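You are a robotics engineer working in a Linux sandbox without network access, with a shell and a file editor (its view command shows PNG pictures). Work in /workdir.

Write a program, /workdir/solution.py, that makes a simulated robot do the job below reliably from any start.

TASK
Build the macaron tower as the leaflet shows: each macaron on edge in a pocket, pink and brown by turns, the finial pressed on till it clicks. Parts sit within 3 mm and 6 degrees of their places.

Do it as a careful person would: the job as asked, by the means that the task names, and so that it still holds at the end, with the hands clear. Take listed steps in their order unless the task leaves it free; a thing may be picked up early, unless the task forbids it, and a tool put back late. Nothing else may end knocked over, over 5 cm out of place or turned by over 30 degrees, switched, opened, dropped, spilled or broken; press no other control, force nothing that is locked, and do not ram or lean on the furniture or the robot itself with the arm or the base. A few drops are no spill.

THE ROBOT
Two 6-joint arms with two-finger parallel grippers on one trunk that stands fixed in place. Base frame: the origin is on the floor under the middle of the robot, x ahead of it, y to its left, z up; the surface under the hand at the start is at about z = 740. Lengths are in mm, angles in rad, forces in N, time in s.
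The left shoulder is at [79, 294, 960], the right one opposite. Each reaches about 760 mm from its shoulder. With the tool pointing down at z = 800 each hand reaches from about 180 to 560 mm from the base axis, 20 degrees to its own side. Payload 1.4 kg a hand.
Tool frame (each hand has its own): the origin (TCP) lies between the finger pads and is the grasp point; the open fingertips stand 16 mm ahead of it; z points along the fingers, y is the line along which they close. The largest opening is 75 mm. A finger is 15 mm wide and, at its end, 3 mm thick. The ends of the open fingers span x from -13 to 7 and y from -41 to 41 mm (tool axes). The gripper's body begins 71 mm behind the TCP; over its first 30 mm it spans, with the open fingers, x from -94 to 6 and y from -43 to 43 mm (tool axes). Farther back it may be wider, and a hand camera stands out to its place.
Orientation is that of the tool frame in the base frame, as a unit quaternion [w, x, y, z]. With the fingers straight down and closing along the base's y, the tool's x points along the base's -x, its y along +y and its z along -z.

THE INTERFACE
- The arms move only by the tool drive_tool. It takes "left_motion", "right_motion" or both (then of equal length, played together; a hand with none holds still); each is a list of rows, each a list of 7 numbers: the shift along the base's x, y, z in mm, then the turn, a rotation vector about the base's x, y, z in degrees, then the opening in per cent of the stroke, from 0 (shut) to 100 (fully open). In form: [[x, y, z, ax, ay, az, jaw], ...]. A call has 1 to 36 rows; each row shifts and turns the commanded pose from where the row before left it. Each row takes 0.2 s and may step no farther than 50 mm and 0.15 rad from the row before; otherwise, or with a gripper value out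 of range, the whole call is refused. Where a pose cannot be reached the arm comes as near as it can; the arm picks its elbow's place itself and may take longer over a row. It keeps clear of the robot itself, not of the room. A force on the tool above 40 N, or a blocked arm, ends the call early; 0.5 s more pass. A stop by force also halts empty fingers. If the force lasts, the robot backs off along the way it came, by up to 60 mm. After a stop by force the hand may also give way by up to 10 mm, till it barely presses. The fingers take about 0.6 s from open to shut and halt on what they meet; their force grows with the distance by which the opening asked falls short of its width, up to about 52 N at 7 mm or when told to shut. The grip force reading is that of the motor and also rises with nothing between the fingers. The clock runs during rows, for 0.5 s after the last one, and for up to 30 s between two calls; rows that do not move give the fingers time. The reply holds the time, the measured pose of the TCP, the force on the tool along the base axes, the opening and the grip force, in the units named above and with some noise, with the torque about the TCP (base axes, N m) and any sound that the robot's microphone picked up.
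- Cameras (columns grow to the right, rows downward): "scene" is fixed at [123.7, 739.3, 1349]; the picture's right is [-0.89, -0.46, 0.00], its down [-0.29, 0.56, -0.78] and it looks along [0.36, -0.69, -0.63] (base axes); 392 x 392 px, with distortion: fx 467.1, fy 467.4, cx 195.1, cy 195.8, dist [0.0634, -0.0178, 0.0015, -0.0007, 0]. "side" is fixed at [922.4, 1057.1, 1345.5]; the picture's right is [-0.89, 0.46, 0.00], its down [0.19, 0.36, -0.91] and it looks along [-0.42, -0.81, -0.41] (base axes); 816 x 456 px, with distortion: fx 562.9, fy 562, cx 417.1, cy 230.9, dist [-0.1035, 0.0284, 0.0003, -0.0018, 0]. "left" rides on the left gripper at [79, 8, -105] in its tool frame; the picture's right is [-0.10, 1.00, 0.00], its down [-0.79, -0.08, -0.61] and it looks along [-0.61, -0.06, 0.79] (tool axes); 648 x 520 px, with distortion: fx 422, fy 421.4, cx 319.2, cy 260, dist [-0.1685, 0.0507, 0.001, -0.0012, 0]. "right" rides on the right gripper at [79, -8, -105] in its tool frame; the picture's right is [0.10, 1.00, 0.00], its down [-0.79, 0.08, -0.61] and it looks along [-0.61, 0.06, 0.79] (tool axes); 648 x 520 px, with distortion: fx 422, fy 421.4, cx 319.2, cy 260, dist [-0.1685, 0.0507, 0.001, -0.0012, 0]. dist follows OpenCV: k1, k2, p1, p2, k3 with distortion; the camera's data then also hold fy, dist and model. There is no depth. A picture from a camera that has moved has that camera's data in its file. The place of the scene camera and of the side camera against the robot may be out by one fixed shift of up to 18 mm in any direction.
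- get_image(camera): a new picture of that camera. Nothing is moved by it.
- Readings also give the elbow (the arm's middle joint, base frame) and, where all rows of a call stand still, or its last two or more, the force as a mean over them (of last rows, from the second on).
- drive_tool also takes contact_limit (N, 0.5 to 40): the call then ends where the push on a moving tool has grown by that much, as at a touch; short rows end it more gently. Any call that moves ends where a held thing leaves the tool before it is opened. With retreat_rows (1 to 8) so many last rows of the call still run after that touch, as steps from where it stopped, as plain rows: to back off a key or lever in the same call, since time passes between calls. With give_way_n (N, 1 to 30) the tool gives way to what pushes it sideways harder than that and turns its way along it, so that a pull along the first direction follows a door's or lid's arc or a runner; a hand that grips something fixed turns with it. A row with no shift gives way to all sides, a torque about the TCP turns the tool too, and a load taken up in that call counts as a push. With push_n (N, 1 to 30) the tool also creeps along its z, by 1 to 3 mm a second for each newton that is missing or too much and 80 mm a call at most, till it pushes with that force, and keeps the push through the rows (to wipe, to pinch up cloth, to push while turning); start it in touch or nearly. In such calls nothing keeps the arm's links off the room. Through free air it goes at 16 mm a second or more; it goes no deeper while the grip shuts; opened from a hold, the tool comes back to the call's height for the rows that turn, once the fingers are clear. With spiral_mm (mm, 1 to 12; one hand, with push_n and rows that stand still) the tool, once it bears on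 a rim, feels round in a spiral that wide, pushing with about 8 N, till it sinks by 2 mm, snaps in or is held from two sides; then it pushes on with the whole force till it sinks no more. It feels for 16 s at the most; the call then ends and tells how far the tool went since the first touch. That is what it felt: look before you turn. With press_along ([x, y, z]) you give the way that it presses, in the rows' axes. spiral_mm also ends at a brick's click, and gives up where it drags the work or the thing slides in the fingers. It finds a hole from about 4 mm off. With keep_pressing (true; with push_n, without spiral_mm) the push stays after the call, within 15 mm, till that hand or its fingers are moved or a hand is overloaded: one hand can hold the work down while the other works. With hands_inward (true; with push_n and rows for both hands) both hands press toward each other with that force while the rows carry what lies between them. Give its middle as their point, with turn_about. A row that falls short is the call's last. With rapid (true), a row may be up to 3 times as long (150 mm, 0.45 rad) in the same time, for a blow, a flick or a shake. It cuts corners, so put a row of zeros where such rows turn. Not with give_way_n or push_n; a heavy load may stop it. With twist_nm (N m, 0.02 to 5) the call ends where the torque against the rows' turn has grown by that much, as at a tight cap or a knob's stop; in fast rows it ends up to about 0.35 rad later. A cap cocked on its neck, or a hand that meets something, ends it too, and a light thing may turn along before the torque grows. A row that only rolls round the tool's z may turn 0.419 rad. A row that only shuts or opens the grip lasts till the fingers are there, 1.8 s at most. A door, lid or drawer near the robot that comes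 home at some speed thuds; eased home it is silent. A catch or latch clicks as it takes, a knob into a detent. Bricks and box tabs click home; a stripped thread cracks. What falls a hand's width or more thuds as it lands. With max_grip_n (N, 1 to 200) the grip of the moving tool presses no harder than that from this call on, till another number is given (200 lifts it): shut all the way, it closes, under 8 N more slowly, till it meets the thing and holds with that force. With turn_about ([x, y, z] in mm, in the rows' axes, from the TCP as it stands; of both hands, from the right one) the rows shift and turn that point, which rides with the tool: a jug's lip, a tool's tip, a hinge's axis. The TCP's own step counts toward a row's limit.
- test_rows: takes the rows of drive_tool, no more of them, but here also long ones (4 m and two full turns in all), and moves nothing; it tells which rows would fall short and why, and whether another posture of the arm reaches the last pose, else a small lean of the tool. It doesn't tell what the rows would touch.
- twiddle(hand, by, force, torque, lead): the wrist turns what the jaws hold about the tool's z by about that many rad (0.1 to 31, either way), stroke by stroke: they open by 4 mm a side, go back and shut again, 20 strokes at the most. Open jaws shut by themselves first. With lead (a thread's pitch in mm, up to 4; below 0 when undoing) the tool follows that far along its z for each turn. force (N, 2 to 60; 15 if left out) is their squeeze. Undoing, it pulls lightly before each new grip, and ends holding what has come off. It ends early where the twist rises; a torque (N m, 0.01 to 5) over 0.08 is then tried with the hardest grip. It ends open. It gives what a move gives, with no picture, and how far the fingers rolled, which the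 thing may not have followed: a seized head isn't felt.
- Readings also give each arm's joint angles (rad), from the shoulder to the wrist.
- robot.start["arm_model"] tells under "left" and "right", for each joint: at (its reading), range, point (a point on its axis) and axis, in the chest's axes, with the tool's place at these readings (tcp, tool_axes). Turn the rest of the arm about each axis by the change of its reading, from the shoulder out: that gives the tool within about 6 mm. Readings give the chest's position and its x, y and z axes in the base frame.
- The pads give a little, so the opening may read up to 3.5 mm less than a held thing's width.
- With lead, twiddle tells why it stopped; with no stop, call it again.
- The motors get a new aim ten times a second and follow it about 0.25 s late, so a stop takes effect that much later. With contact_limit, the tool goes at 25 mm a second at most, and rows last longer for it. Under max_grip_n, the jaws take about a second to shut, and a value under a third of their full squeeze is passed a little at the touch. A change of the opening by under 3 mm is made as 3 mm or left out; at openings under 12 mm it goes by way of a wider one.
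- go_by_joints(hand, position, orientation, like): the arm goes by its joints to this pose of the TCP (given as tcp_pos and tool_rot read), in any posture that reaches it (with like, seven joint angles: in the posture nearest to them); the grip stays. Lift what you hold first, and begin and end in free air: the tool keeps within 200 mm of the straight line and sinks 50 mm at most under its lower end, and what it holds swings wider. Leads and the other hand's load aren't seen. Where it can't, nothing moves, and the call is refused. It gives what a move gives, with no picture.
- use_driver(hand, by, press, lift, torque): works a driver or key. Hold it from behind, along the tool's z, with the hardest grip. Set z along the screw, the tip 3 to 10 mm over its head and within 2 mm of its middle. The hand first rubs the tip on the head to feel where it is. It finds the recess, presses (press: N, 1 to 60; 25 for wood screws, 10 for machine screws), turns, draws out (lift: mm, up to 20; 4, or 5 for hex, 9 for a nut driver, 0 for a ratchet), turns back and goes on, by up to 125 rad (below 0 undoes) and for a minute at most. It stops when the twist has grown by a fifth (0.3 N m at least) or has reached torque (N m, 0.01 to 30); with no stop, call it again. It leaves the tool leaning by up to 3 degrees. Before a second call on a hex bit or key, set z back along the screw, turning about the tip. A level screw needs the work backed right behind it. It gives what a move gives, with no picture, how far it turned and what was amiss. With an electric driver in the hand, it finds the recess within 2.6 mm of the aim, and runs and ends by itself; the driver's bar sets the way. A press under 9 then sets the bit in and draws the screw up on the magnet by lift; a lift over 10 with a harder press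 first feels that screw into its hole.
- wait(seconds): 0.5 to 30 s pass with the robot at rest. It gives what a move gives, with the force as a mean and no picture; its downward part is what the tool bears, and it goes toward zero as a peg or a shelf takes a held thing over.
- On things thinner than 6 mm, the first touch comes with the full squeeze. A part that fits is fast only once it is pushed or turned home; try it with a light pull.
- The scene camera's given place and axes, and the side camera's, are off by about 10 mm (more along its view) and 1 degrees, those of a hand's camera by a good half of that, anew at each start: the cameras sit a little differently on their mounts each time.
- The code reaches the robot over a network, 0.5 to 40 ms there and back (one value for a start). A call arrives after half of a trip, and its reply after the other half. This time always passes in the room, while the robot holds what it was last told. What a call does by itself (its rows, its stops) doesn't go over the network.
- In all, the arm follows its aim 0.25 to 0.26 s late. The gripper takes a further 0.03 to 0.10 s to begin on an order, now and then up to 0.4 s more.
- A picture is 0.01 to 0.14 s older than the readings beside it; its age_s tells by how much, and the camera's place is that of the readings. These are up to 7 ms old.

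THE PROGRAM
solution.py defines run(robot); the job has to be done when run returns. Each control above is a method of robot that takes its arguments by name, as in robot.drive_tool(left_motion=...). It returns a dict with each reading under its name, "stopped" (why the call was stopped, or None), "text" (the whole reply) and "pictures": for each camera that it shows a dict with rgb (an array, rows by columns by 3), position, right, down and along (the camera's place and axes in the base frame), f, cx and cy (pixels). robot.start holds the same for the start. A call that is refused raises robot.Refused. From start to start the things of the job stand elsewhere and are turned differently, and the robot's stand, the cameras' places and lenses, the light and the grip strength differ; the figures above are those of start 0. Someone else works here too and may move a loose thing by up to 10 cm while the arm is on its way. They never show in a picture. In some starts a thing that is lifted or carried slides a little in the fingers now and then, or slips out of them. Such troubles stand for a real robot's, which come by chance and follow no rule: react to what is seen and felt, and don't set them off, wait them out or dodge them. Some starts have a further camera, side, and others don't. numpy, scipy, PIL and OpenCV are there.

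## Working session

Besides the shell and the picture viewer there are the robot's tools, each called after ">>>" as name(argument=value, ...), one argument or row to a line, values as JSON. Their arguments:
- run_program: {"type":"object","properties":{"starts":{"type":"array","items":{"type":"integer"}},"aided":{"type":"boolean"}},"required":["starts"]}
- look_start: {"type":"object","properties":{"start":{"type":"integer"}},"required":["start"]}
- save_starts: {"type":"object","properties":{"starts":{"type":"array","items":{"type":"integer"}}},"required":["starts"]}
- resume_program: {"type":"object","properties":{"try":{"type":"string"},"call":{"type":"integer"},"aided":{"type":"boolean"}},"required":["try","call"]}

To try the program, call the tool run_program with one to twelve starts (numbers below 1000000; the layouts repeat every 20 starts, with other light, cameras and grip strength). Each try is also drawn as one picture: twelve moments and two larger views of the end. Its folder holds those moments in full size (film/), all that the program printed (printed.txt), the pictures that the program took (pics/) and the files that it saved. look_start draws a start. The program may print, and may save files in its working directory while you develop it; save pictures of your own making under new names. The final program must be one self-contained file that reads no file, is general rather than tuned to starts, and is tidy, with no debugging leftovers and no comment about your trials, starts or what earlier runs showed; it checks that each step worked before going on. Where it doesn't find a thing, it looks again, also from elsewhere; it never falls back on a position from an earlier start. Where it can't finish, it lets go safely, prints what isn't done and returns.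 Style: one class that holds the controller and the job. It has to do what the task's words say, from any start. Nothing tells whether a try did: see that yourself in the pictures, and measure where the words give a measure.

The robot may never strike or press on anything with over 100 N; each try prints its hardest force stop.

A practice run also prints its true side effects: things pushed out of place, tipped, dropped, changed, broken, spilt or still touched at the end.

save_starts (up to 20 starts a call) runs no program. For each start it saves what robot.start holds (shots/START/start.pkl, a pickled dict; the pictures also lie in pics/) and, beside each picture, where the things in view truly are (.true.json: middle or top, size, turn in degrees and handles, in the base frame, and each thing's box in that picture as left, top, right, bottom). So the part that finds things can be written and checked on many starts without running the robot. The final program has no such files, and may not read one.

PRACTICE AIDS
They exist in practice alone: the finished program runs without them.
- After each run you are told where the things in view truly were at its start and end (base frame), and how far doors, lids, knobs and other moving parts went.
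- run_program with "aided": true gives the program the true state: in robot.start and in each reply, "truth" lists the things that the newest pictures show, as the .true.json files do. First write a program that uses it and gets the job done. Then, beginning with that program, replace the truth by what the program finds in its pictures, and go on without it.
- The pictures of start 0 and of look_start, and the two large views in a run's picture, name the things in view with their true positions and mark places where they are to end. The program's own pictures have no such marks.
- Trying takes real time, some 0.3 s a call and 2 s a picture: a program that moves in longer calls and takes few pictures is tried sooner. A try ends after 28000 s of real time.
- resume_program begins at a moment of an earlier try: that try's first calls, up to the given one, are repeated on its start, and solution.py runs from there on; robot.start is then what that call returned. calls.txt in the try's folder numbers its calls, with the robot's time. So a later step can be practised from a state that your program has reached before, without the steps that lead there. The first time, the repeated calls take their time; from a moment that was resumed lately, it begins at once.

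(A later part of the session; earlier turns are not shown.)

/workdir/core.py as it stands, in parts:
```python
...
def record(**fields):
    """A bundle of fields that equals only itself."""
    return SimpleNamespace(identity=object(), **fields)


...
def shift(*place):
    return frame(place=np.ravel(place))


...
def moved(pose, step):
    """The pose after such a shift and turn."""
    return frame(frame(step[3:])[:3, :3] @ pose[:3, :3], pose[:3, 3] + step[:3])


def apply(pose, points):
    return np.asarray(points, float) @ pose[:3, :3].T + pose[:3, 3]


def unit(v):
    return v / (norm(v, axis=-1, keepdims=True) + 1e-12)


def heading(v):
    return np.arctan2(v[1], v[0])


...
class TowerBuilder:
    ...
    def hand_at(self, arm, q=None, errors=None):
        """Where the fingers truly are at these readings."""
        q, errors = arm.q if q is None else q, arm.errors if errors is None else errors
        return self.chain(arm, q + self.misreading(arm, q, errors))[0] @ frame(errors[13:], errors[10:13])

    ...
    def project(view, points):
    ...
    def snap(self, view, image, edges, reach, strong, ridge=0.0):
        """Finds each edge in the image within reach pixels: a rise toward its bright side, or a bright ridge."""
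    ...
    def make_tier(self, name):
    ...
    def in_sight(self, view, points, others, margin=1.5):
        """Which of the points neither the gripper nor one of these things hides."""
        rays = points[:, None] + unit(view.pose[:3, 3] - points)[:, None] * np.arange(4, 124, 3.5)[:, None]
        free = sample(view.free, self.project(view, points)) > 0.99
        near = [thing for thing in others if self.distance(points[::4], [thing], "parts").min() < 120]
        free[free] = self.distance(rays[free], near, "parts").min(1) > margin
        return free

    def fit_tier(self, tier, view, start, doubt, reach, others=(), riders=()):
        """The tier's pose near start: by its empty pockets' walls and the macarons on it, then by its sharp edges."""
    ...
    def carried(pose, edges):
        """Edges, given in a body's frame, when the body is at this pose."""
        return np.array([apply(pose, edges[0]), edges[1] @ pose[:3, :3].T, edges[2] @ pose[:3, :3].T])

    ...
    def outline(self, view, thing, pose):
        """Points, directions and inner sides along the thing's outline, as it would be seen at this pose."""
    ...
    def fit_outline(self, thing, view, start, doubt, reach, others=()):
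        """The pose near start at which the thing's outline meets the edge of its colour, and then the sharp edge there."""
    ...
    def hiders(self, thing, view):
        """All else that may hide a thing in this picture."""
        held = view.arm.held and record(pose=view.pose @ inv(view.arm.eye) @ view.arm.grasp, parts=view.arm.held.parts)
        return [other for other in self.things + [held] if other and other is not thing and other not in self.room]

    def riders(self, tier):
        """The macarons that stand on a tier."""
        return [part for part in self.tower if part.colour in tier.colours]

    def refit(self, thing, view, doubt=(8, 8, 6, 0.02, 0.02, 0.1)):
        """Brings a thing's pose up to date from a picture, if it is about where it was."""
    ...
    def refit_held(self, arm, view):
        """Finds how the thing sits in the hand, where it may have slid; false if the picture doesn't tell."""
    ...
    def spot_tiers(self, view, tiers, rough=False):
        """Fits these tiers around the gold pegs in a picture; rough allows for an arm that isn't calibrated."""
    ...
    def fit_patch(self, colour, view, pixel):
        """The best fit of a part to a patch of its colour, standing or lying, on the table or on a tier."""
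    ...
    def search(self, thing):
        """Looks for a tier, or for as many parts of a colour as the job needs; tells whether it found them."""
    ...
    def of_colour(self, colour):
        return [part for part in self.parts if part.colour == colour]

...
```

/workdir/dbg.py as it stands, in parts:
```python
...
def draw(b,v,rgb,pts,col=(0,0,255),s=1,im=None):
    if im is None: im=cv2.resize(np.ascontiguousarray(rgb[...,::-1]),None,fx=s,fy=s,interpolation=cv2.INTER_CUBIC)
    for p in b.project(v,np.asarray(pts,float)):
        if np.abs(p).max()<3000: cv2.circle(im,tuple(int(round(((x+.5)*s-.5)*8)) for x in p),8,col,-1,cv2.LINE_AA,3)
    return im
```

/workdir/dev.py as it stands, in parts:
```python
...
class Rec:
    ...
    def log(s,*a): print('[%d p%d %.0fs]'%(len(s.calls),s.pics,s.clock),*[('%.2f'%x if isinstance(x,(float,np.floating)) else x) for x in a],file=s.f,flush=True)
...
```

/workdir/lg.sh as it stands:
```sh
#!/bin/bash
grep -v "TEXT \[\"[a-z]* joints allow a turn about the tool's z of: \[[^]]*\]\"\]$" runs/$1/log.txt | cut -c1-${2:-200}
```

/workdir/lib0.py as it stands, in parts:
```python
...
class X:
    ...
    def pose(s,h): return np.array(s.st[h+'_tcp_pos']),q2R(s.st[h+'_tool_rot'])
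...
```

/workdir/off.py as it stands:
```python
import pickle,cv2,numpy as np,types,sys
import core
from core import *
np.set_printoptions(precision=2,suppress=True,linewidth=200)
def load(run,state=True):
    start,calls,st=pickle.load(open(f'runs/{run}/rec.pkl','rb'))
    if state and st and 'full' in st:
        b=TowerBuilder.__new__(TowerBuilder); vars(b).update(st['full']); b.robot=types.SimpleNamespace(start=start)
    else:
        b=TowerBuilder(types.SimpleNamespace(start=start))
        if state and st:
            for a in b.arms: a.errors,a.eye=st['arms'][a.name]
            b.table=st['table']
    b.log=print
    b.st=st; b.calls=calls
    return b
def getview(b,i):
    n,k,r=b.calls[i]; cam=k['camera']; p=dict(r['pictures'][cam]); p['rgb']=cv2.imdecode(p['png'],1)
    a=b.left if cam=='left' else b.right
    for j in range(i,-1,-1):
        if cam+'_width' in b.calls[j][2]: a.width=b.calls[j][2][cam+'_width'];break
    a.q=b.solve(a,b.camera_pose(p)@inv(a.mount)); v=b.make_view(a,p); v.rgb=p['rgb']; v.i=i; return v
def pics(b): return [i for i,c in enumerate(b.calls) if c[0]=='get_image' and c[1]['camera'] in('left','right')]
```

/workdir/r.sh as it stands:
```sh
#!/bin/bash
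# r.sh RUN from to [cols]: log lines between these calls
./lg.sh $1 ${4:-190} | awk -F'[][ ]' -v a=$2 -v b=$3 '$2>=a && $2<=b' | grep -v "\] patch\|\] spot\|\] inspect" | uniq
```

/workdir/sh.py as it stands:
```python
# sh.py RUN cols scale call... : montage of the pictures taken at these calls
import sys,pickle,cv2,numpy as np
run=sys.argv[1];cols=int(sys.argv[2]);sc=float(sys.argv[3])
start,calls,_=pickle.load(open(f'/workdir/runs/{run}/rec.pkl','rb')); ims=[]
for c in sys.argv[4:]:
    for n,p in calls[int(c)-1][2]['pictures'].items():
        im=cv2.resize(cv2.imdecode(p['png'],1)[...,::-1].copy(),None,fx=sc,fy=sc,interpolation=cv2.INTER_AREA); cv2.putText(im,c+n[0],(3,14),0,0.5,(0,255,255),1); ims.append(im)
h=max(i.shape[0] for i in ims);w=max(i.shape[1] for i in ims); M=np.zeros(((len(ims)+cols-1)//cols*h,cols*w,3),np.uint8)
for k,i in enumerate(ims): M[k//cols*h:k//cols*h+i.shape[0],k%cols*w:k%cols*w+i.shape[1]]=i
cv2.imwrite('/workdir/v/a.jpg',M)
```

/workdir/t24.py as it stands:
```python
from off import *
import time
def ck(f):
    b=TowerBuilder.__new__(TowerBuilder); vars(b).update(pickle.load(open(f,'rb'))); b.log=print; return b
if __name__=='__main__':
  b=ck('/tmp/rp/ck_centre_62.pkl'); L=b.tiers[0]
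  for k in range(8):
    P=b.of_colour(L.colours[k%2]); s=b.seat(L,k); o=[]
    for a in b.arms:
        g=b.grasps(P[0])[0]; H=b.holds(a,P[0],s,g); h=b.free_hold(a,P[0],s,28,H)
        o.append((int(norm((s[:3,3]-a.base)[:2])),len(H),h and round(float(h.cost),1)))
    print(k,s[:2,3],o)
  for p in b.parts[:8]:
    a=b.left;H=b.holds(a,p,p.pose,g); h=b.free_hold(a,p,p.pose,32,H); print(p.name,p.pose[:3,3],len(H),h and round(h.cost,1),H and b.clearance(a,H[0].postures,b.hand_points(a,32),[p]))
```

```bash
cd /workdir && ./r.sh 024_start4 470 645 200 | cut -c1-190 | grep -v took
```

```text
[470 p106 817s] refit small tier 95 1.00 [-0.54  1.57  0.01  0.5   0.13  0.29]
[470 p106 817s] RESULT [0.84 1.66 0.55] [-2.47 -0.59]
[470 p106 817s] DONE small [412.76 -66.01 769.01]
[470 p106 817s] TROUBLE no hand can bring a finial to its place
[472 p107 853s] WAY right finial [ 568.34 -390.12  754.58] 7.43 39.75 [-0.18  0.97  1.25  0.61  1.73  0.69] [ 0.21  0.94  1.32  0.75  1.18 -1.22] False False
[474 p108 885s] refit finial 109 0.96 [-2.11  1.86  1.38 -1.57  0.98 -1.18]
[481 p109 900s] held finial 78 0.99 [ 2.14 -0.19 -0.29  1.12 -5.07  0.77] 40.60
[489 p110 908s] refit finial 107 0.97 [-0.17 -0.75  3.61 -0.63  0.42  0.35]
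[490 p110 910s] WAY right finial [ 518.52 -170.46  757.57] 13.34 23.00 [ 0.26  0.69  2.13 -0.57  1.54 -0.05] [-0.04  1.1   1.3   0.77  0.88  1.5 ] False False
[492 p111 919s] refit finial 67 1.00 [-6.56  0.18 -2.09  0.26 -1.18 -1.59]
[499 p112 933s] held finial 23 1.00 [ 0.42 -0.12  0.38 -0.07 -0.22 -0.23] 22.40
[507 p113 942s] refit finial 6 0.13 [-0.43  1.37  1.36 -0.26 -1.13 -0.27]
[509 p114 946s] WAY right finial [ 530.86 -157.75  763.35] 1.96 23.00 [0.15 1.06 1.13 0.97 1.42 1.7 ] [0.42 0.5  1.35 1.26 1.41 1.85] False False
[511 p115 956s] refit finial 65 0.90 [ 1.14 -0.9   0.83  1.27 -1.46 -0.77]
[519 p116 967s] refit small tier 69 1.00 [-0.18 -1.44  0.26  0.98 -0.36 -0.12]
[519 p116 967s] held finial 35 0.97 [ 0.69 -0.15 -0.17 -0.21 -0.3  -0.33] 23.10
[522 p117 970s] refit small tier 69 1.00 [ 0.55 -0.25  0.42  0.28 -0.04 -0.33]
[522 p117 970s] held finial 34 0.96 [ 0.11 -0.   -0.13  0.01 -0.08 -0.06] 23.10
[526 p117 974s] pressed 7 [ 0.4   5.58 16.37  1.67 -0.26  0.08] [5.1, 2.0, 7.5] 23.10
[527 p117 990s] TEXT ['the right tool went since the first touch: [5.6, 2.3, -0.6]']
[527 p117 990s] pressed 10 [ 5.86  6.69 14.19  4.97 -1.12  0.24] [-0.1, 1.9, 12.4] 23.10
[528 p117 992s] pressed 1 [ 3.21  0.16 15.38  2.97 -0.46  0.15] [-4.1, -0.4, 5.1] 23.10
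[528 p117 992s] TROUBLE the finial doesn't go onto the peg
[536 p117 1003s] WAY right finial [ 531.87 -157.42  764.98] 2.30 23.00 [0.16 0.97 1.3  0.83 1.42 1.94] [ 0.71  0.49  1.36  1.25  1.66 -1.88] False False
[538 p118 1006s] refit finial 66 0.92 [ 0.62 -0.48 -1.19  0.73 -0.42 -0.1 ]
[547 p119 1028s] refit small tier 76 0.96 [-1.64  3.66 -1.07 -1.72  0.71 -0.51]
[547 p119 1028s] held finial 30 0.86 [-0.23 -0.16  0.2  -0.14 -0.21  0.12] 22.40
[550 p120 1031s] refit small tier 73 0.94 [ 0.11 -0.17 -0.16  0.01 -0.02 -0.1 ]
[550 p120 1031s] held finial 32 0.93 [-0.39  0.02  0.48  0.14  0.49 -0.07] 22.40
[554 p120 1035s] pressed 7 [ 2.88 -0.93  5.29 -0.64 -1.51 -0.03] [3.3, 3.6, 10.3] 22.40
[555 p120 1036s] pressed 30 [ 4.32 -3.81 -1.42 -1.31 -3.1  -0.05] [-4.4, 1.7, 25.8] 22.40
[556 p120 1038s] pressed 1 [ 3.08 -0.73  5.78 -0.52 -1.54 -0.14] [-6.2, -4.8, 1.4] 22.40
[556 p120 1038s] TROUBLE the finial didn't click
[565 p120 1060s] WAY right finial [ 532.17 -158.79  763.43] 3.33 23.00 [0.28 0.98 1.23 0.68 1.6  0.26] [0.58 0.53 1.25 1.12 1.61 0.21] False False
[567 p121 1067s] refit finial 81 0.94 [-1.4   0.9   0.62 -1.23  0.53 -0.15]
[575 p122 1078s] refit small tier 83 1.00 [ 1.3  -1.69  0.29  0.27 -0.24 -0.49]
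[575 p122 1078s] held finial 34 0.94 [-0.08 -0.13  0.7  -0.09  1.15 -0.01] 23.10
[578 p123 1080s] refit small tier 82 1.00 [ 0.23  0.2   0.98  0.21 -0.28 -0.13]
[578 p123 1080s] held finial 33 0.92 [ 0.29  0.01 -0.28  0.19 -0.94 -0.03] 23.10
[582 p123 1084s] pressed 7 [ 0.35 -0.72 15.31 -0.01 -0.44  0.21] [3.6, 2.4, 9.1] 23.10
[583 p123 1101s] TEXT ['the right tool went since the first touch: [1.0, 6.5, 0.5]']
[583 p123 1101s] pressed 10 [ 0.52  6.08 14.36  1.31 -2.55  0.45] [-3.6, -2.8, 11.1] 23.10
[584 p123 1102s] pressed 1 [-0.89  5.12 15.24  0.79 -1.72  0.53] [-6.3, -5.0, 2.0] 23.10
[584 p123 1102s] TROUBLE the finial doesn't go onto the peg
[592 p123 1114s] WAY right finial [ 530.14 -158.14  764.49] 3.33 23.00 [ 0.28  0.99  1.22  0.7   1.51 -0.14] [0.58 0.54 1.25 1.15 1.69 0.57] False False
[594 p124 1117s] refit finial 83 0.97 [-0.24  1.79 -0.95 -0.28 -0.1  -0.7 ]
[602 p125 1128s] refit small tier 94 1.00 [-0.02  0.25 -0.32 -0.05  0.07  0.09]
[602 p125 1128s] held finial 37 1.00 [ 0.08 -0.13  0.48  0.03  0.51 -0.09] 22.80
[605 p126 1131s] refit small tier 91 1.00 [ 0.08 -0.35 -0.2  -0.18  0.   -0.05]
[605 p126 1131s] held finial 36 0.97 [ 0.25 -0.01 -0.27 -0.   -0.49 -0.02] 22.80
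[609 p126 1135s] pressed 7 [-1.16 -0.15 15.95  0.24 -0.11 -0.19] [1.7, 0.9, 7.7] 22.80
[610 p126 1152s] TEXT ['the right tool went since the first touch: [3.9, 2.3, 0.4]']
[610 p126 1152s] pressed 10 [ 3.48  0.61 14.93  0.7  -2.06 -0.15] [-6.6, -3.8, 11.4] 22.80
[611 p126 1153s] pressed 1 [ 1.55 -0.57 15.91  0.36 -1.37 -0.18] [-4.6, -2.4, 4.9] 22.80
[611 p126 1153s] TROUBLE the finial doesn't go onto the peg
[619 p126 1165s] WAY right finial [ 529.52 -156.16  764.83] 3.30 23.00 [ 0.28  0.99  1.2   0.73  1.44 -0.42] [ 0.57  0.52  1.27  1.1   1.53 -0.11] False False
[621 p127 1168s] refit finial 81 0.95 [ 0.22  0.01 -1.06 -0.08 -0.3   1.2 ]
[629 p128 1179s] refit small tier 76 1.00 [ 0.35  0.53 -0.12 -0.48 -0.04 -0.74]
[629 p128 1179s] held finial 35 1.00 [ 0.11 -0.14  0.15  0.12 -1.39  0.05] 22.80
[632 p129 1182s] refit small tier 82 1.00 [-0.5   1.05  0.71  0.36  0.03  0.1 ]
[632 p129 1182s] held finial 35 1.00 [ 0.12 -0.02 -0.2  -0.05 -0.22 -0.01] 22.40
[636 p129 1186s] pressed 7 [ 0.56  0.14  5.14 -0.18 -0.13 -0.11] [4.6, 2.7, 11.0] 22.40
[637 p129 1188s] TEXT ['heard: snap']
[637 p129 1188s] pressed 30 [-2.54 -1.68 -0.65  0.   -0.31 -0.11] [-1.9, -2.5, 25.6] 22.40
[638 p129 1189s] pressed 1 [ 0.44  0.43  4.25 -0.14 -0.24 -0.12] [-5.0, -3.3, 1.3] 22.40
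[640 p129 1192s] DONE crown [413.41 -64.84 769.79]
[642 p130 1195s] refit small tier 68 1.00 [ 0.3  -0.58 -1.38 -0.27  0.03 -0.02]
[642 p130 1195s] RESULT [-1.32  2.18 -0.25] [0.27 0.62]
[642 p130 1195s] RESULT [ 0.22 -0.43 -0.48] [0.   0.47]
[644 p131 1198s] refit small tier 78 0.92 [ 0.38 -0.48  0.4   0.06 -0.15 -0.11]
[644 p131 1198s] RESULT [ 0.16 -1.11  1.28] [-2.54 -0.89]
[644 p131 1198s] DONE last [414.32 -66.31 768.81]
```

```bash
cd /workdir && cat dbg.py; python3 sh.py 024_start4 3 0.66 522 578 605 632 642 644
```

```text
import cv2,numpy as np
from core import apply,inv
def draw(b,v,rgb,pts,col=(0,0,255),s=1,im=None):
    if im is None: im=cv2.resize(np.ascontiguousarray(rgb[...,::-1]),None,fx=s,fy=s,interpolation=cv2.INTER_CUBIC)
    for p in b.project(v,np.asarray(pts,float)):
        if np.abs(p).max()<3000: cv2.circle(im,tuple(int(round(((x+.5)*s-.5)*8)) for x in p),8,col,-1,cv2.LINE_AA,3)
    return im
```

View /workdir/v/a.jpg

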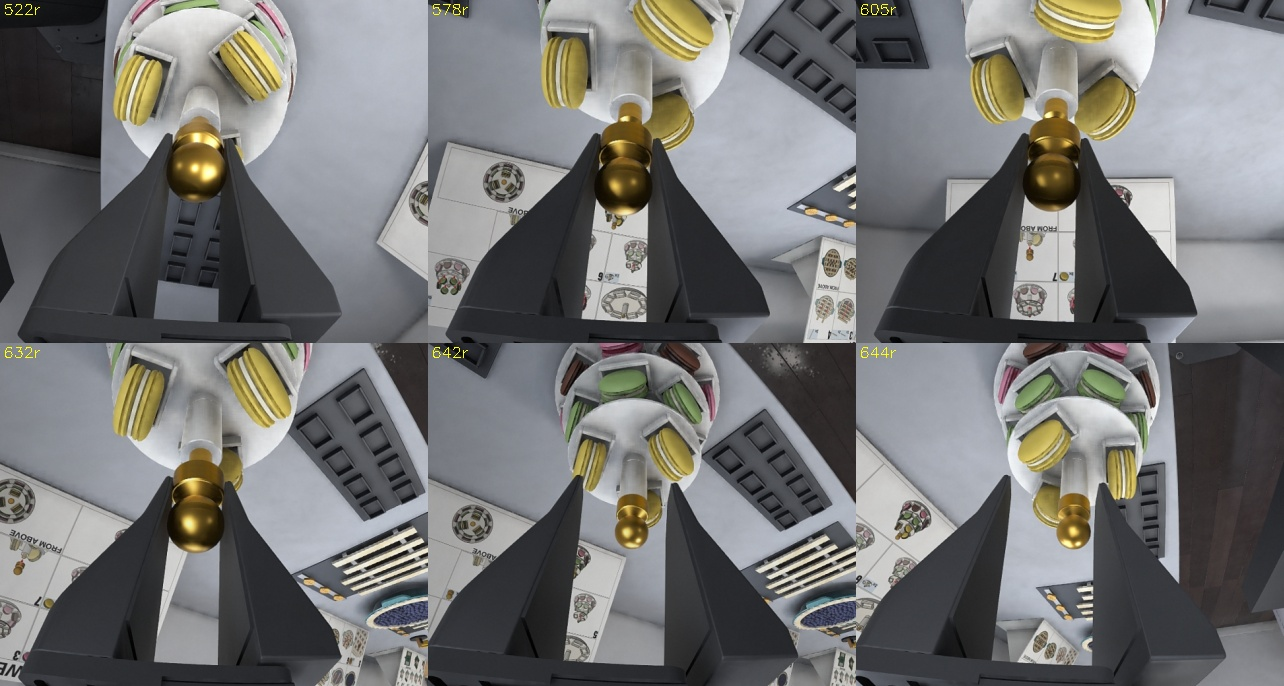

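```bash
cd /workdir && ls runs/024_start*/ck_overf* && cat > t41.py <<'E'
from t24 import *
from dbg import draw
import glob
def state(run,n,tag='overf'):
    b=ck(f'runs/{run}/ck_{tag}_{n}.pkl'); start,calls,_=pickle.load(open(f'runs/{run}/rec.pkl','rb')); b.calls=calls; b.robot=types.SimpleNamespace(start=start); return b
def circ(r,z,n=40): return np.array([(r*np.cos(a),r*np.sin(a),z) for a in np.linspace(0,2*np.pi,n,endpoint=False)])
if __name__=='__main__':
  ims=[]
  for run,n in [(x.split(':')[0],int(x.split(':')[1])) for x in sys.argv[1:]]:
    b=state(run,n); v=getview(b,n); arm=v.arm; S=b.tiers[2]
    b.refit(S,v); b.refit_held(arm,v); F=b.hand_at(arm)@arm.grasp
    s=4; im=draw(b,v,v.rgb,apply(S.pose,np.vstack([circ(11,51),circ(11,0),circ(6,51,20),circ(6,63,20),circ(60,0,120)])),(0,0,255),s)
    e=b.outline(v,arm.held,F); draw(b,v,v.rgb,e[0],(0,255,0),s,im); draw(b,v,v.rgb,apply(F,circ(11.5,-18.65+11.5)),(255,0,0),s,im)
    c=(b.project(v,apply(S.pose,[0,0,55]))*s).astype(int); im=im[max(c[1]-380,0):c[1]+520,c[0]-250:c[0]+250]; im=cv2.copyMakeBorder(im,900-len(im),0,0,0,0); ims.append(im)
    print('finial in tier',(inv(S.pose)@F)[:3,2:].T)
  cv2.imwrite('v/a.jpg',np.hstack(ims))
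E
python3 t41.py 024_start4:577 024_start4:604 024_start4:631
```

```text
runs/024_start0/ck_overf_535.pkl
runs/024_start0/ck_overf_564.pkl
runs/024_start0/ck_overf_592.pkl
runs/024_start0/ck_overf_621.pkl
runs/024_start0/ck_overf_649.pkl
runs/024_start0/ck_overf_745.pkl
runs/024_start0/ck_overf_772.pkl
runs/024_start1/ck_overf_585.pkl
runs/024_start15/ck_overf_559.pkl
runs/024_start3/ck_overf_527.pkl
runs/024_start3/ck_overf_556.pkl
runs/024_start4/ck_overf_521.pkl
runs/024_start4/ck_overf_549.pkl
runs/024_start4/ck_overf_577.pkl
runs/024_start4/ck_overf_604.pkl
runs/024_start4/ck_overf_631.pkl
runs/024_start9/ck_overf_490.pkl
runs/024_start9/ck_overf_519.pkl
refit small tier 82 1.0 [ 0.23  0.2   0.98  0.21 -0.28 -0.13]
held finial 33 0.9166667 [ 0.29  0.01 -0.28  0.19 -0.94 -0.03] 23.1
finial in tier [[ 0.    0.01  1.  ]
 [-1.05  0.34 92.38]]
refit small tier 91 1.0 [ 0.08 -0.35 -0.2  -0.18  0.   -0.05]
held finial 36 0.972973 [ 0.25 -0.01 -0.27 -0.   -0.49 -0.02] 22.8
finial in tier [[-0.   -0.    1.  ]
 [ 0.07  0.59 92.29]]
refit small tier 82 1.0 [-0.5   1.05  0.71  0.36  0.03  0.1 ]
held finial 35 1.0 [ 0.12 -0.02 -0.2  -0.05 -0.22 -0.01] 22.4
finial in tier [[ 0.01  0.    1.  ]
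 [-3.12  0.61 90.84]]
```

View /workdir/v/a.jpg

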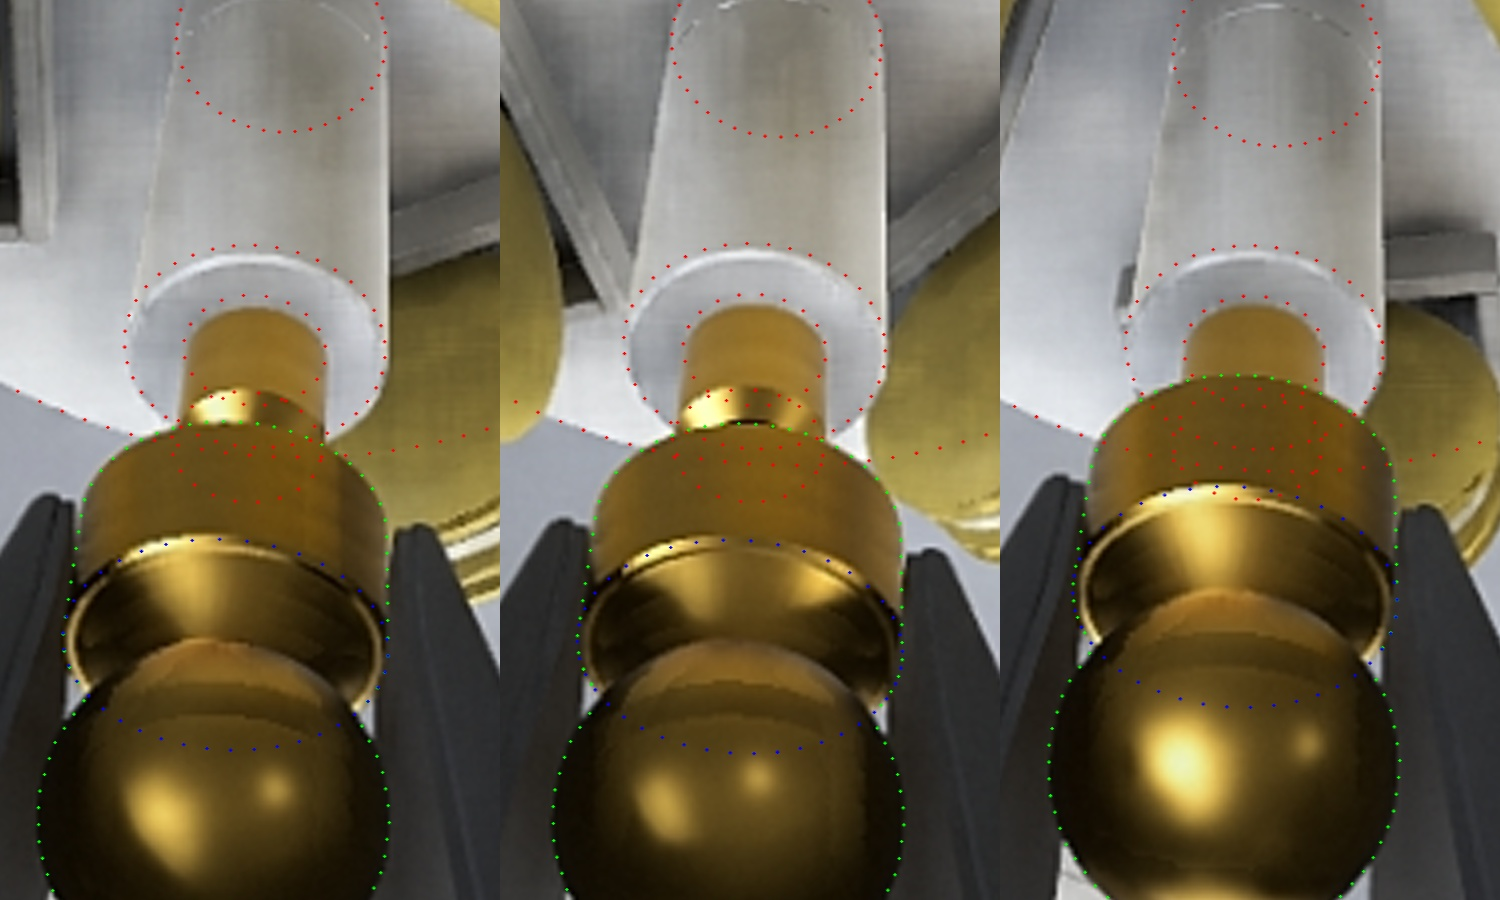

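```bash
cd /workdir && cat > t42.py <<'E'
from t41 import *
for run in ['024_start%d'%k for k in (0,1,3,4,9,15)]:
    f=glob.glob(f'runs/{run}/ck_crown*')[0]; n=int(f.split('_')[-1][:-4]); b=state(run,n,'crown'); b.log=lambda *a:0
    S=b.tiers[2]; F=b.of_colour('gold')[0]
    for i in [i for i in pics(b) if i>=n]:
        v=getview(b,i); fit=b.fit_tier(S,v,S.pose,(8,8,6,.02,.02,.1),9,b.hiders(S,v),b.riders(S)); P=fit.pose
        g=b.fit_outline(F,v,P@shift(0,0,53+18.65),(6,6,6,.003,.003,.003),6)
        o=(inv(P)@g.pose)[:3,3]; cam=apply(inv(P),v.pose[:3,3]); d=unit(cam[:2]); ray=(cam-o)/(d@(cam-o)[:2])
        print(run,i+1,int(fit.support),'%.2f'%fit.share,int(g.support),'toward cam %.1f side %.1f z %.1f'%(o[:2]@d,np.cross(np.r_[d,0],o)[2],o[2]-18.65),'seat if concentric %.1f'%(o[2]-18.65-ray[2]*(o[:2]@d)),'dist %.0f'%norm(cam-o),'slope %.1f'%ray[2])
E
python3 t42.py
```

```text
024_start0 784 46 0.62 87 toward cam 3.3 side -1.0 z 54.8 seat if concentric 52.7 dist 204 slope 0.6
024_start0 786 42 0.62 99 toward cam 6.9 side 0.2 z 57.6 seat if concentric 54.2 dist 204 slope 0.5
024_start0 788 48 0.64 89 toward cam 4.8 side -0.3 z 56.6 seat if concentric 53.6 dist 203 slope 0.6
024_start1 596 73 0.90 80 toward cam 1.9 side 1.0 z 55.6 seat if concentric 53.7 dist 193 slope 1.0
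024_start1 598 73 0.89 81 toward cam 1.8 side 0.7 z 55.7 seat if concentric 53.8 dist 188 slope 1.0
024_start1 600 74 0.94 79 toward cam 1.1 side 0.5 z 55.6 seat if concentric 54.4 dist 190 slope 1.1
024_start3 567 69 0.96 69 toward cam 3.4 side -0.9 z 55.6 seat if concentric 52.3 dist 191 slope 1.0
024_start3 569 73 0.99 76 toward cam 2.8 side -0.8 z 56.0 seat if concentric 53.0 dist 187 slope 1.1
024_start3 571 70 0.96 67 toward cam 3.1 side -0.9 z 55.6 seat if concentric 52.4 dist 189 slope 1.0
024_start4 642 68 1.00 79 toward cam 3.9 side 0.3 z 56.4 seat if concentric 53.2 dist 196 slope 0.8
024_start4 644 85 0.98 84 toward cam 4.3 side 0.1 z 56.8 seat if concentric 53.3 dist 193 slope 0.8
024_start9 530 52 0.69 86 toward cam 4.0 side -0.4 z 56.7 seat if concentric 53.5 dist 196 slope 0.8
024_start9 532 55 0.71 85 toward cam 3.9 side -0.1 z 56.7 seat if concentric 53.6 dist 192 slope 0.8
024_start9 534 54 0.68 88 toward cam 3.4 side -0.1 z 56.8 seat if concentric 54.0 dist 191 slope 0.8
024_start15 570 59 0.86 76 toward cam 5.9 side -1.8 z 62.9 seat if concentric 57.2 dist 194 slope 1.0
024_start15 572 77 0.98 86 toward cam 2.4 side -1.5 z 56.1 seat if concentric 54.2 dist 187 slope 0.8
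024_start15 574 63 0.90 75 toward cam 5.5 side -1.6 z 60.5 seat if concentric 55.1 dist 188 slope 1.0
024_start15 576 76 0.96 81 toward cam 1.5 side -2.6 z 56.1 seat if concentric 54.4 dist 187 slope 1.1
```

```bash
cd /workdir && cat > t43.py <<'E'
from t41 import *
import re
res={}
for run in ['024_start%d'%k for k in (0,1,3,4,9,15)]+['022_start%d'%k for k in (6,8,12,17)]:
    b=load(run); b.log=lambda *a:0; L=open(f'runs/{run}/log.txt').read().split('\n'); P=pics(b)
    for l in L:
        m=re.match(r'\[(\d+) .*WAY (\w+) (\w+ ?\w*) \[([^\]]*)\].* (True|False) (True|False)$',l)
        if not m or m[5]=='True': continue
        n,name,p=int(m[1]),m[3].strip(),np.array(m[4].split(),float)
        i=[i for i in P if i>=n]
        if not i: continue
        v=getview(b,i[0]); 
        if 'tier' in name:
            t=b.make_tier(name); fits=[f for _,f in b.spot_tiers(v,[t])]
            if not fits: continue
            fit=b.fit_tier(t,v,fits[0].pose,(20,20,20,.05,.05,.1),4); z0=740+t.base
        else:
            col='gold' if name=='finial' else name.split()[0]
            if p[2]>775: continue
            tw,ti=b.tower,b.tiers; b.tower=[];b.tiers=[]; t=b.fit_patch(col,v,b.project(v,p[None])[0]); b.tower,b.tiers=tw,ti
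            fit=b.fit_outline(t,v,t.pose,(20,20,20,.1,.1,.1),4); up=abs(fit.pose[2,2])>.7
            z0=(740+(18.65 if up else 11.8)) if col=='gold' else 765
            name=('finial up' if up else 'finial') if col=='gold' else 'macaron'
        if fit.good and fit.share>.85:
            h=v.pose[2,3]; res.setdefault(name,{}).setdefault(run,[]).append((fit.pose[2,3]-z0,h-z0))
for name,d in res.items():
    a=np.array([(z-np.median([x[0] for x in res['macaron'][r]]),h) for r,x in d.items() for z,h in x])
    print(name,len(a),'dz-macaron',np.median(a[:,0]).round(1),a[:,0].std().round(1),'h',a[:,1].mean().round(),'ratio%',(np.median(a[:,0]/a[:,1])*100).round(1))
print({r:np.median([x[0] for x in d]).round(1) for r,d in res['macaron'].items()})
E
time python3 t43.py
```

```text
large tier 10 dz-macaron -1.0 1.1 h 196.0 ratio% -0.5
macaron 167 dz-macaron 0.0 1.3 h 160.0 ratio% 0.0
medium tier 12 dz-macaron -2.1 0.7 h 201.0 ratio% -1.1
small tier 13 dz-macaron -3.1 1.0 h 185.0 ratio% -1.4
finial 21 dz-macaron 0.8 2.3 h 104.0 ratio% 0.7
finial up 18 dz-macaron 2.6 1.0 h 152.0 ratio% 1.6
{'024_start0': np.float64(3.1), '024_start1': np.float64(1.7), '024_start3': np.float64(3.5), '024_start4': np.float64(1.9), '024_start9': np.float64(2.0), '024_start15': np.float64(2.5), '022_start6': np.float64(2.4), '022_start8': np.float64(2.8), '022_start12': np.float64(3.1), '022_start17': np.float64(2.1)}
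real	0m40.766s
user	0m40.687s
sys	0m0.276s
```

```bash
cd /workdir && cat > t44.py <<'E'
# free-dimension fits of tiers on empty-tier pictures: ring, rim, column top, with pocket size fixed
from t41 import *
import re
rows={}
for run in ['024_start%d'%k for k in (0,1,3,4,9,15)]+['022_start%d'%k for k in (6,8,12,17)]:
    b=load(run); b.log=lambda *a:0; b.tower=[]; L=open(f'runs/{run}/log.txt').read().split('\n'); P=pics(b)
    for l in L:
        m=re.match(r'\[(\d+) .*WAY (\w+) (\w+ tier) \[([^\]]*)\].* (True|False) (True|False)$',l)
        if not m: continue
        n,name=int(m[1]),m[3]; v=getview(b,[i for i in P if i>=n][0]); t=b.make_tier(name); fits=[f for _,f in b.spot_tiers(v,[t])]
        if not fits: continue
        fit=b.fit_tier(t,v,fits[0].pose,(20,20,20,.05,.05,.1),4); pose=fit.pose
        E=t.edges; vis=b.in_sight(v,apply(pose,E[0]),[record(pose=pose,parts=t.parts[1:])]); E=E[:,vis]
        mt=b.snap(v,v.light,b.carried(pose,E),2.5,0.05)
        # peg base, near side
        cam=apply(inv(pose),v.pose[:3,3]); a=heading(cam)+np.linspace(-.9,.9,15); out=np.c_[np.cos(a),np.sin(a),0*a]
        pb=np.array([out*6+52.5*Z,np.cross(Z,out),out]); mp=b.snap(v,-v.tint[...,1]/30,b.carried(pose,pb),5,.1)
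        rows.setdefault(name,[]).append((v,pose,E,mt,pb,mp))
for name,R in rows.items():
    t=b.make_tier(name)
    def f(x):
        ring,rim,zr,top,wall=x[:5]; res=[]
        for k,(v,pose,E,mt,pb,mp) in enumerate(R):
            p=E[0].copy(); isr=p[:,2]<1; ang=np.round(np.arctan2(p[:,1],p[:,0])/t.pitch)*t.pitch
            p[~isr,:2]+=ring*np.c_[np.cos(ang),np.sin(ang)][~isr]; p[~isr]+=wall*E[2][~isr]; p[isr,:2]*=1+rim/t.rim; p[isr,2]+=zr
            Q=moved(pose,x[5+6*k:11+6*k]*[1,1,1,.01,.01,.01])
            res+= [((b.project(v,apply(Q,p))-mt.pixels)*mt.normals).sum(1)*mt.weights,((b.project(v,apply(Q,pb[0]+top*Z))-mp.pixels)*mp.normals).sum(1)*mp.weights]
        return np.concatenate(res)
    s=least_squares(f,np.zeros(5+6*len(R)),loss='cauchy',f_scale=.4,max_nfev=40)
    dz=s.x[7::6]; print(name,len(R),'ring %.2f rim %.2f zrim %.2f coltop %.2f wall %.2f'%(t.ring+s.x[0],t.rim+s.x[1],s.x[2],52.5+s.x[3],s.x[4]),'dz',dz.mean().round(1),'mad',np.median(np.abs(s.fun)).round(2))
E
time python3 t44.py
```

```text
large tier 10 ring 75.89 rim 97.75 zrim 0.25 coltop 52.79 wall -0.16 dz 0.3 mad 0.18
medium tier 12 ring 55.91 rim 76.77 zrim 0.23 coltop 52.71 wall -0.14 dz 0.4 mad 0.18
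small tier 13 ring 38.99 rim 59.94 zrim 0.00 coltop 52.60 wall -0.18 dz 0.1 mad 0.18
real	0m9.120s
user	0m12.222s
sys	0m0.248s
```

```bash
cd /workdir; python3 - <<'E'
import re,glob,numpy as np
np.set_printoptions(precision=2,suppress=True,linewidth=200)
for f in sorted(glob.glob('runs/02[0-4]*/log.txt')):
    L=open(f).read().split('\n'); snap=False
    for k,l in enumerate(L):
        if ' WAY ' in l: way=l; snap=False
        if 'snap' in l: snap=True
        if 'pressed 7' in l: p7=l
        m=re.search(r'pressed (30|2\d) \[([^\]]*)\] \[([^\]]*)\]',l)
        if m:
            q=np.array(re.findall(r'\[([^\]]*)\]',way)[3].split(),float); e=np.array(m[2].split(),float); e7=np.array(re.findall(r'\[([^\]]*)\]',p7)[1].split(),float)
            s=-1 if 'right' in way else 1
            c,sn=np.cos(q[0]),np.sin(q[0]); R=np.array([[c,sn],[-sn,c]])
            print(f[5:-8],way.split()[4][0],'SNAP' if snap else '----','fwd %.0f side %.0f roll %.1f'%(np.degrees(np.pi-q[1:4].sum()),np.degrees(q[4]-np.pi/2),q[5]),'q3 %.2f'%q[2],'h %.1f'%e[2],'lat',R@e[:2],'rot',R@e[3:5],'F',m[3],'| at7',R@e7[:2],R@e7[3:5],'%.1f'%e7[2])
E
```

```text
Traceback (most recent call last):
  File "<stdin>", line 11, in <module>
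NameError: name 'p7' is not defined
```

```bash
cd /workdir && cat > t45.py <<'E'
import re,glob,numpy as np,sys
np.set_printoptions(precision=1,suppress=True,linewidth=200)
for f in sorted(glob.glob('runs/%s*/log.txt'%sys.argv[1])):
    L=open(f).read().split('\n'); snap=False
    for k,l in enumerate(L):
        if ' WAY ' in l: way=l; snap=False
        if 'snap' in l: snap=True
        if 'pressed 7' in l: p7=l
        m=re.search(r'pressed (30|2\d) \[([^\]]*)\] \[([^\]]*)\]',l)
        if m:
            q=np.array(re.findall(r'\[([^\]]*)\]',way)[3].split(),float); e=np.array(m[2].split(),float); e7=np.array(re.findall(r'\[([^\]]*)\]',p7)[1].split(),float)
            c,sn=np.cos(q[0]),np.sin(q[0]); R=np.array([[c,sn],[-sn,c]])
            print(f[5:-8],way.split()[4][0],'SNAP' if snap else '----','fwd %.0f side %.0f roll %.1f'%(np.degrees(np.pi-q[1:4].sum()),np.degrees(q[4]-np.pi/2),q[5]),'q3 %.2f'%q[2],'h %.1f'%e[2],'lat',R@e[:2],'rot',R@e[3:5],'F',m[3],'| at7',R@e7[:2],R@e7[3:5],'%.1f'%e7[2])
E
python3 t45.py 02[24]
```

```text
024_start0 r ---- fwd 5 side 15 roll -2.0 q3 1.21 h 0.7 lat [ 4.3 -8.7] rot [-3.9 -2.9] F -5.2, 1.4, 23.6 | at7 [ 1.3 -1.7] [-0.9 -0.6] 5.5
024_start0 r ---- fwd 5 side 22 roll -1.8 q3 1.19 h -0.7 lat [ 1.6 -9. ] rot [-4.7 -1.6] F -5.4, -1.1, 23.4 | at7 [ 0.6 -2.6] [-0.8 -0.2] 3.6
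024_start0 r ---- fwd 4 side -14 roll 1.9 q3 1.16 h 1.8 lat [ 9.5 10.9] rot [ 5.8 -1.1] F -1.6, -5.5, 23.7 | at7 [1.5 2.9] [ 1.1 -1. ] 6.6
024_start0 r ---- fwd 4 side 16 roll -1.9 q3 1.15 h 0.3 lat [  4. -16.] rot [-5.  -0.1] F -5.4, 1.2, 24.8 | at7 [ 0.7 -3.7] [-1.2  0.1] 6.3
024_start0 r ---- fwd 9 side 22 roll -2.0 q3 1.37 h 2.3 lat [  8.9 -14.7] rot [-4.9 -1.2] F -8.0, -1.9, 24.7 | at7 [ 3.4 -3.4] [-1.3 -1.2] 8.9
024_start0 r SNAP fwd 14 side -1 roll -0.1 q3 0.95 h -0.4 lat [-4.8  0.6] rot [ 0.2 -0.7] F -0.8, -2.6, 25.0 | at7 [-2.   0.3] [0.1 0. ] 5.4
024_start1 r SNAP fwd 2 side 9 roll -1.9 q3 1.41 h -2.4 lat [ 1.3 -7.6] rot [-3.1 -1.5] F -3.9, 0.5, 23.3 | at7 [ 1.2 -1.5] [-0.4 -0.2] 4.2
024_start15 l SNAP fwd 2 side -2 roll 1.6 q3 1.35 h -1.3 lat [-3.9  2.2] rot [-0.9  1. ] F 0.3, 3.4, 26.6 | at7 [-0.3 -0.3] [-0.4  0. ] 5.0
024_start3 l ---- fwd 1 side -9 roll 1.7 q3 1.28 h 1.9 lat [ -8.4 -11.2] rot [-6.3  2.4] F -1.1, 3.8, 24.0 | at7 [-2.5 -3.6] [-1.7  0.5] 16.2
024_start3 l SNAP fwd 1 side 7 roll -1.8 q3 1.27 h -1.8 lat [7.5 2.6] rot [-0.6 -3.6] F -5.1, -0.8, 23.1 | at7 [0.8 0.5] [-0.4 -0.5] 4.6
024_start4 r ---- fwd 2 side 5 roll -1.9 q3 1.36 h -1.4 lat [ 0.8 -5.7] rot [-3.  -1.5] F -4.4, 1.7, 25.8 | at7 [ 1.6 -2.6] [-1.5 -0.7] 5.3
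024_start4 r SNAP fwd 14 side -2 roll -0.1 q3 1.27 h -0.7 lat [-3. -0.] rot [-0.2 -0.3] F -1.9, -2.5, 25.6 | at7 [ 0.5 -0.2] [-0.2 -0. ] 5.1
024_start9 r SNAP fwd 5 side -8 roll 2.0 q3 1.18 h -2.0 lat [0.5 5.1] rot [ 2.5 -1.6] F 0.0, -5.5, 25.1 | at7 [2.7 3.4] [ 1.  -1.1] 5.1
```

```bash
cd /workdir && ls runs/024_start0 | head -40; ./r.sh 024_start0 247 262 | head -12; ./r.sh 024_start4 183 200 | head -12; ./r.sh 024_start1 0 101 | cut -c1-150 | head -30
```

```text
calls.txt
ck_centre_60.pkl
ck_crown_781.pkl
ck_large_230.pkl
ck_last_788.pkl
ck_medium_379.pkl
ck_overf_535.pkl
ck_overf_564.pkl
ck_overf_592.pkl
ck_overf_621.pkl
ck_overf_649.pkl
ck_overf_745.pkl
ck_overf_772.pkl
ck_overm_240.pkl
ck_overs_389.pkl
ck_overs_414.pkl
ck_small_488.pkl
ck_stackm_250.pkl
ck_stacks_423.pkl
ck_survey_49.pkl
film
film.png
log.txt
pics
printed.txt
rec.pkl
solution.py
[247 p61 433s] pressed 1 [ 1.11  2.54 -1.51  0.52 -1.33 -0.37] [-2.6, 2.1, 1.8] 21.00
[250 p62 435s] refit medium tier 113 1.00 [ 0.49  3.31 -0.32 -0.96  0.13 -0.01]
[250 p62 435s] STACKED [-2.72  1.95 -0.34] [-0.79  0.56] -0.38
[250 p62 435s] DONE stackm [385.68  35.67 767.9 ]
[250 p62 435s] WAY left green macaron [ 308.71 -123.73  767.74] 1.38 22.00 [ 1.04  0.96  1.2   0.72  1.39 -0.5 ] [ 0.66  0.86  1.07  1.1   1.43 -0.97] False False
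[252 p63 440s] refit green macaron 35 0.36 [ 2.88 -3.62 -0.84  0.02  0.91 -3.04]
[252 p63 440s] TROUBLE the green macaron isn't where it was
[255 p64 451s] WAY left green macaron [ 307.16 -124.36  767.92] 2.08 22.00 [ 1.07  1.1   0.93  0.97  1.46 -0.5 ] [ 0.62  0.78  1.22  0.97  1.31 -1.  ] False False
[258 p65 468s] refit green macaron 98 1.00 [-6.1  -3.36 -0.62 -0.01 -0.38 -0.68]
[186 p48 344s] refit large tier 139 0.93 [0.3  0.51 1.54 0.08 0.   0.01]
[186 p48 344s] refit brown macaron 76 0.78 [ 0.28  2.62  0.75 -0.26  0.28  0.29]
[186 p48 344s] RESULT [ 1.   -2.6  -0.31] [-0.33  0.13]
[187 p48 347s] WAY left brown macaron [400.8  100.79 765.63] 4.20 41.00 [0.54 0.54 2.01 0.21 1.61 0.14] [ 0.76  0.97  1.1   1.06  1.55 -0.72] False False
[189 p49 350s] refit brown macaron 55 0.54 [-5.96  2.61  4.85  0.09  0.75  7.16]
[189 p49 350s] TROUBLE the brown macaron isn't where it was
[191 p50 353s] WAY left brown macaron [399.55 101.82 765.3 ] 0.21 22.00 [ 0.61  0.78  1.58  0.8   1.54 -1.02] [0.67 0.86 1.29 0.89 1.63 0.76] False False
[193 p51 359s] refit brown macaron 96 1.00 [ 0.31 -3.31  1.99 -0.03 -0.76 -0.8 ]
[198 p51 366s] took brown macaron [ 0.1  -0.41 -0.63  0.11  0.02 -0.3 ] 20.80 5.80
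[200 p52 370s] refit large tier 132 0.91 [ 1.13  1.16 -1.9   0.18  0.03  0.2 ]
[200 p52 370s] held brown macaron 44 0.98 [-0.71 -0.34  1.57  1.07 -4.09  1.35] 20.80
[52 p24 118s] TROUBLE not all tiers were found
[78 p36 178s] cal [2.33 1.7  1.67 1.   2.78 1.94 1.16 2.44 1.44 1.72 1.73]
[81 p37 185s] right medium tier 114 0.95 [-3.22  5.57  2.6  -0.02  0.03 -3.14]
[83 p38 188s] right medium tier 116 0.96 [-2.45  2.88  2.68  0.02  0.01  0.  ]
[85 p39 191s] right large tier 142 0.97 [-2.16 -0.07  2.16  0.01  0.    1.57]
[87 p40 196s] right large tier 146 0.99 [ 2.81  0.66  3.45  0.   -0.01  1.57]
[89 p41 200s] right medium tier 110 0.94 [-1.24  6.61  3.03  0.01  0.02 -2.09]
[93 p42 211s] left medium tier 126 1.00 [ 5.52  0.59  0.62  0.    0.02 -0.  ]
[95 p43 215s] left medium tier 121 0.99 [63.64 48.46  1.39  0.    0.01  1.05]
[97 p44 218s] left large tier 137 0.99 [ 4.66  0.52  3.39 -0.01  0.02 -1.57]
[99 p45 222s] left large tier 136 1.00 [ 3.35 -4.01  4.14  0.01 -0.01  2.36]
[101 p46 226s] left medium tier 109 1.00 [ 3.33 -3.42  0.43  0.03 -0.01  2.1 ]
[101 p46 226s] cal [1.71 1.81 1.38 1.24 2.14 2.04 1.13 2.82 1.15 2.04 1.71 2.24 2.19 0.52 1.89 1.96 2.15 1.13 2.1  2.   1.32]
[101 p46 226s] FOUND 18 [array([ 449.75, -109.34,  766.82]), array([620.8 , 152.38, 744.82]), array([ 727.67, -435.67,  744.82]), array([ 575.24, -302
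[101 p46 226s] DONE survey [ 449.75 -109.34  766.82]
[101 p46 226s] WAY right large tier [ 449.75 -109.34  766.82] 0.06 22.00 [ 0.54  0.87  1.26  1.02  1.61 -0.82] [ 0.66  0.83  1.34  0.99  1.61 -0.7 ] F
```

```bash
cd /workdir && python3 sh.py 024_start0 4 0.5 252 254 675 784 && cp v/a.jpg v/b.jpg && python3 sh.py 024_start4 4 0.5 189 191 472 507 && python3 -c "
import cv2,numpy as np
cv2.imwrite('v/a.jpg',np.vstack([cv2.imread('v/b.jpg'),cv2.imread('v/a.jpg')]))"
```

```text
(no output)
```

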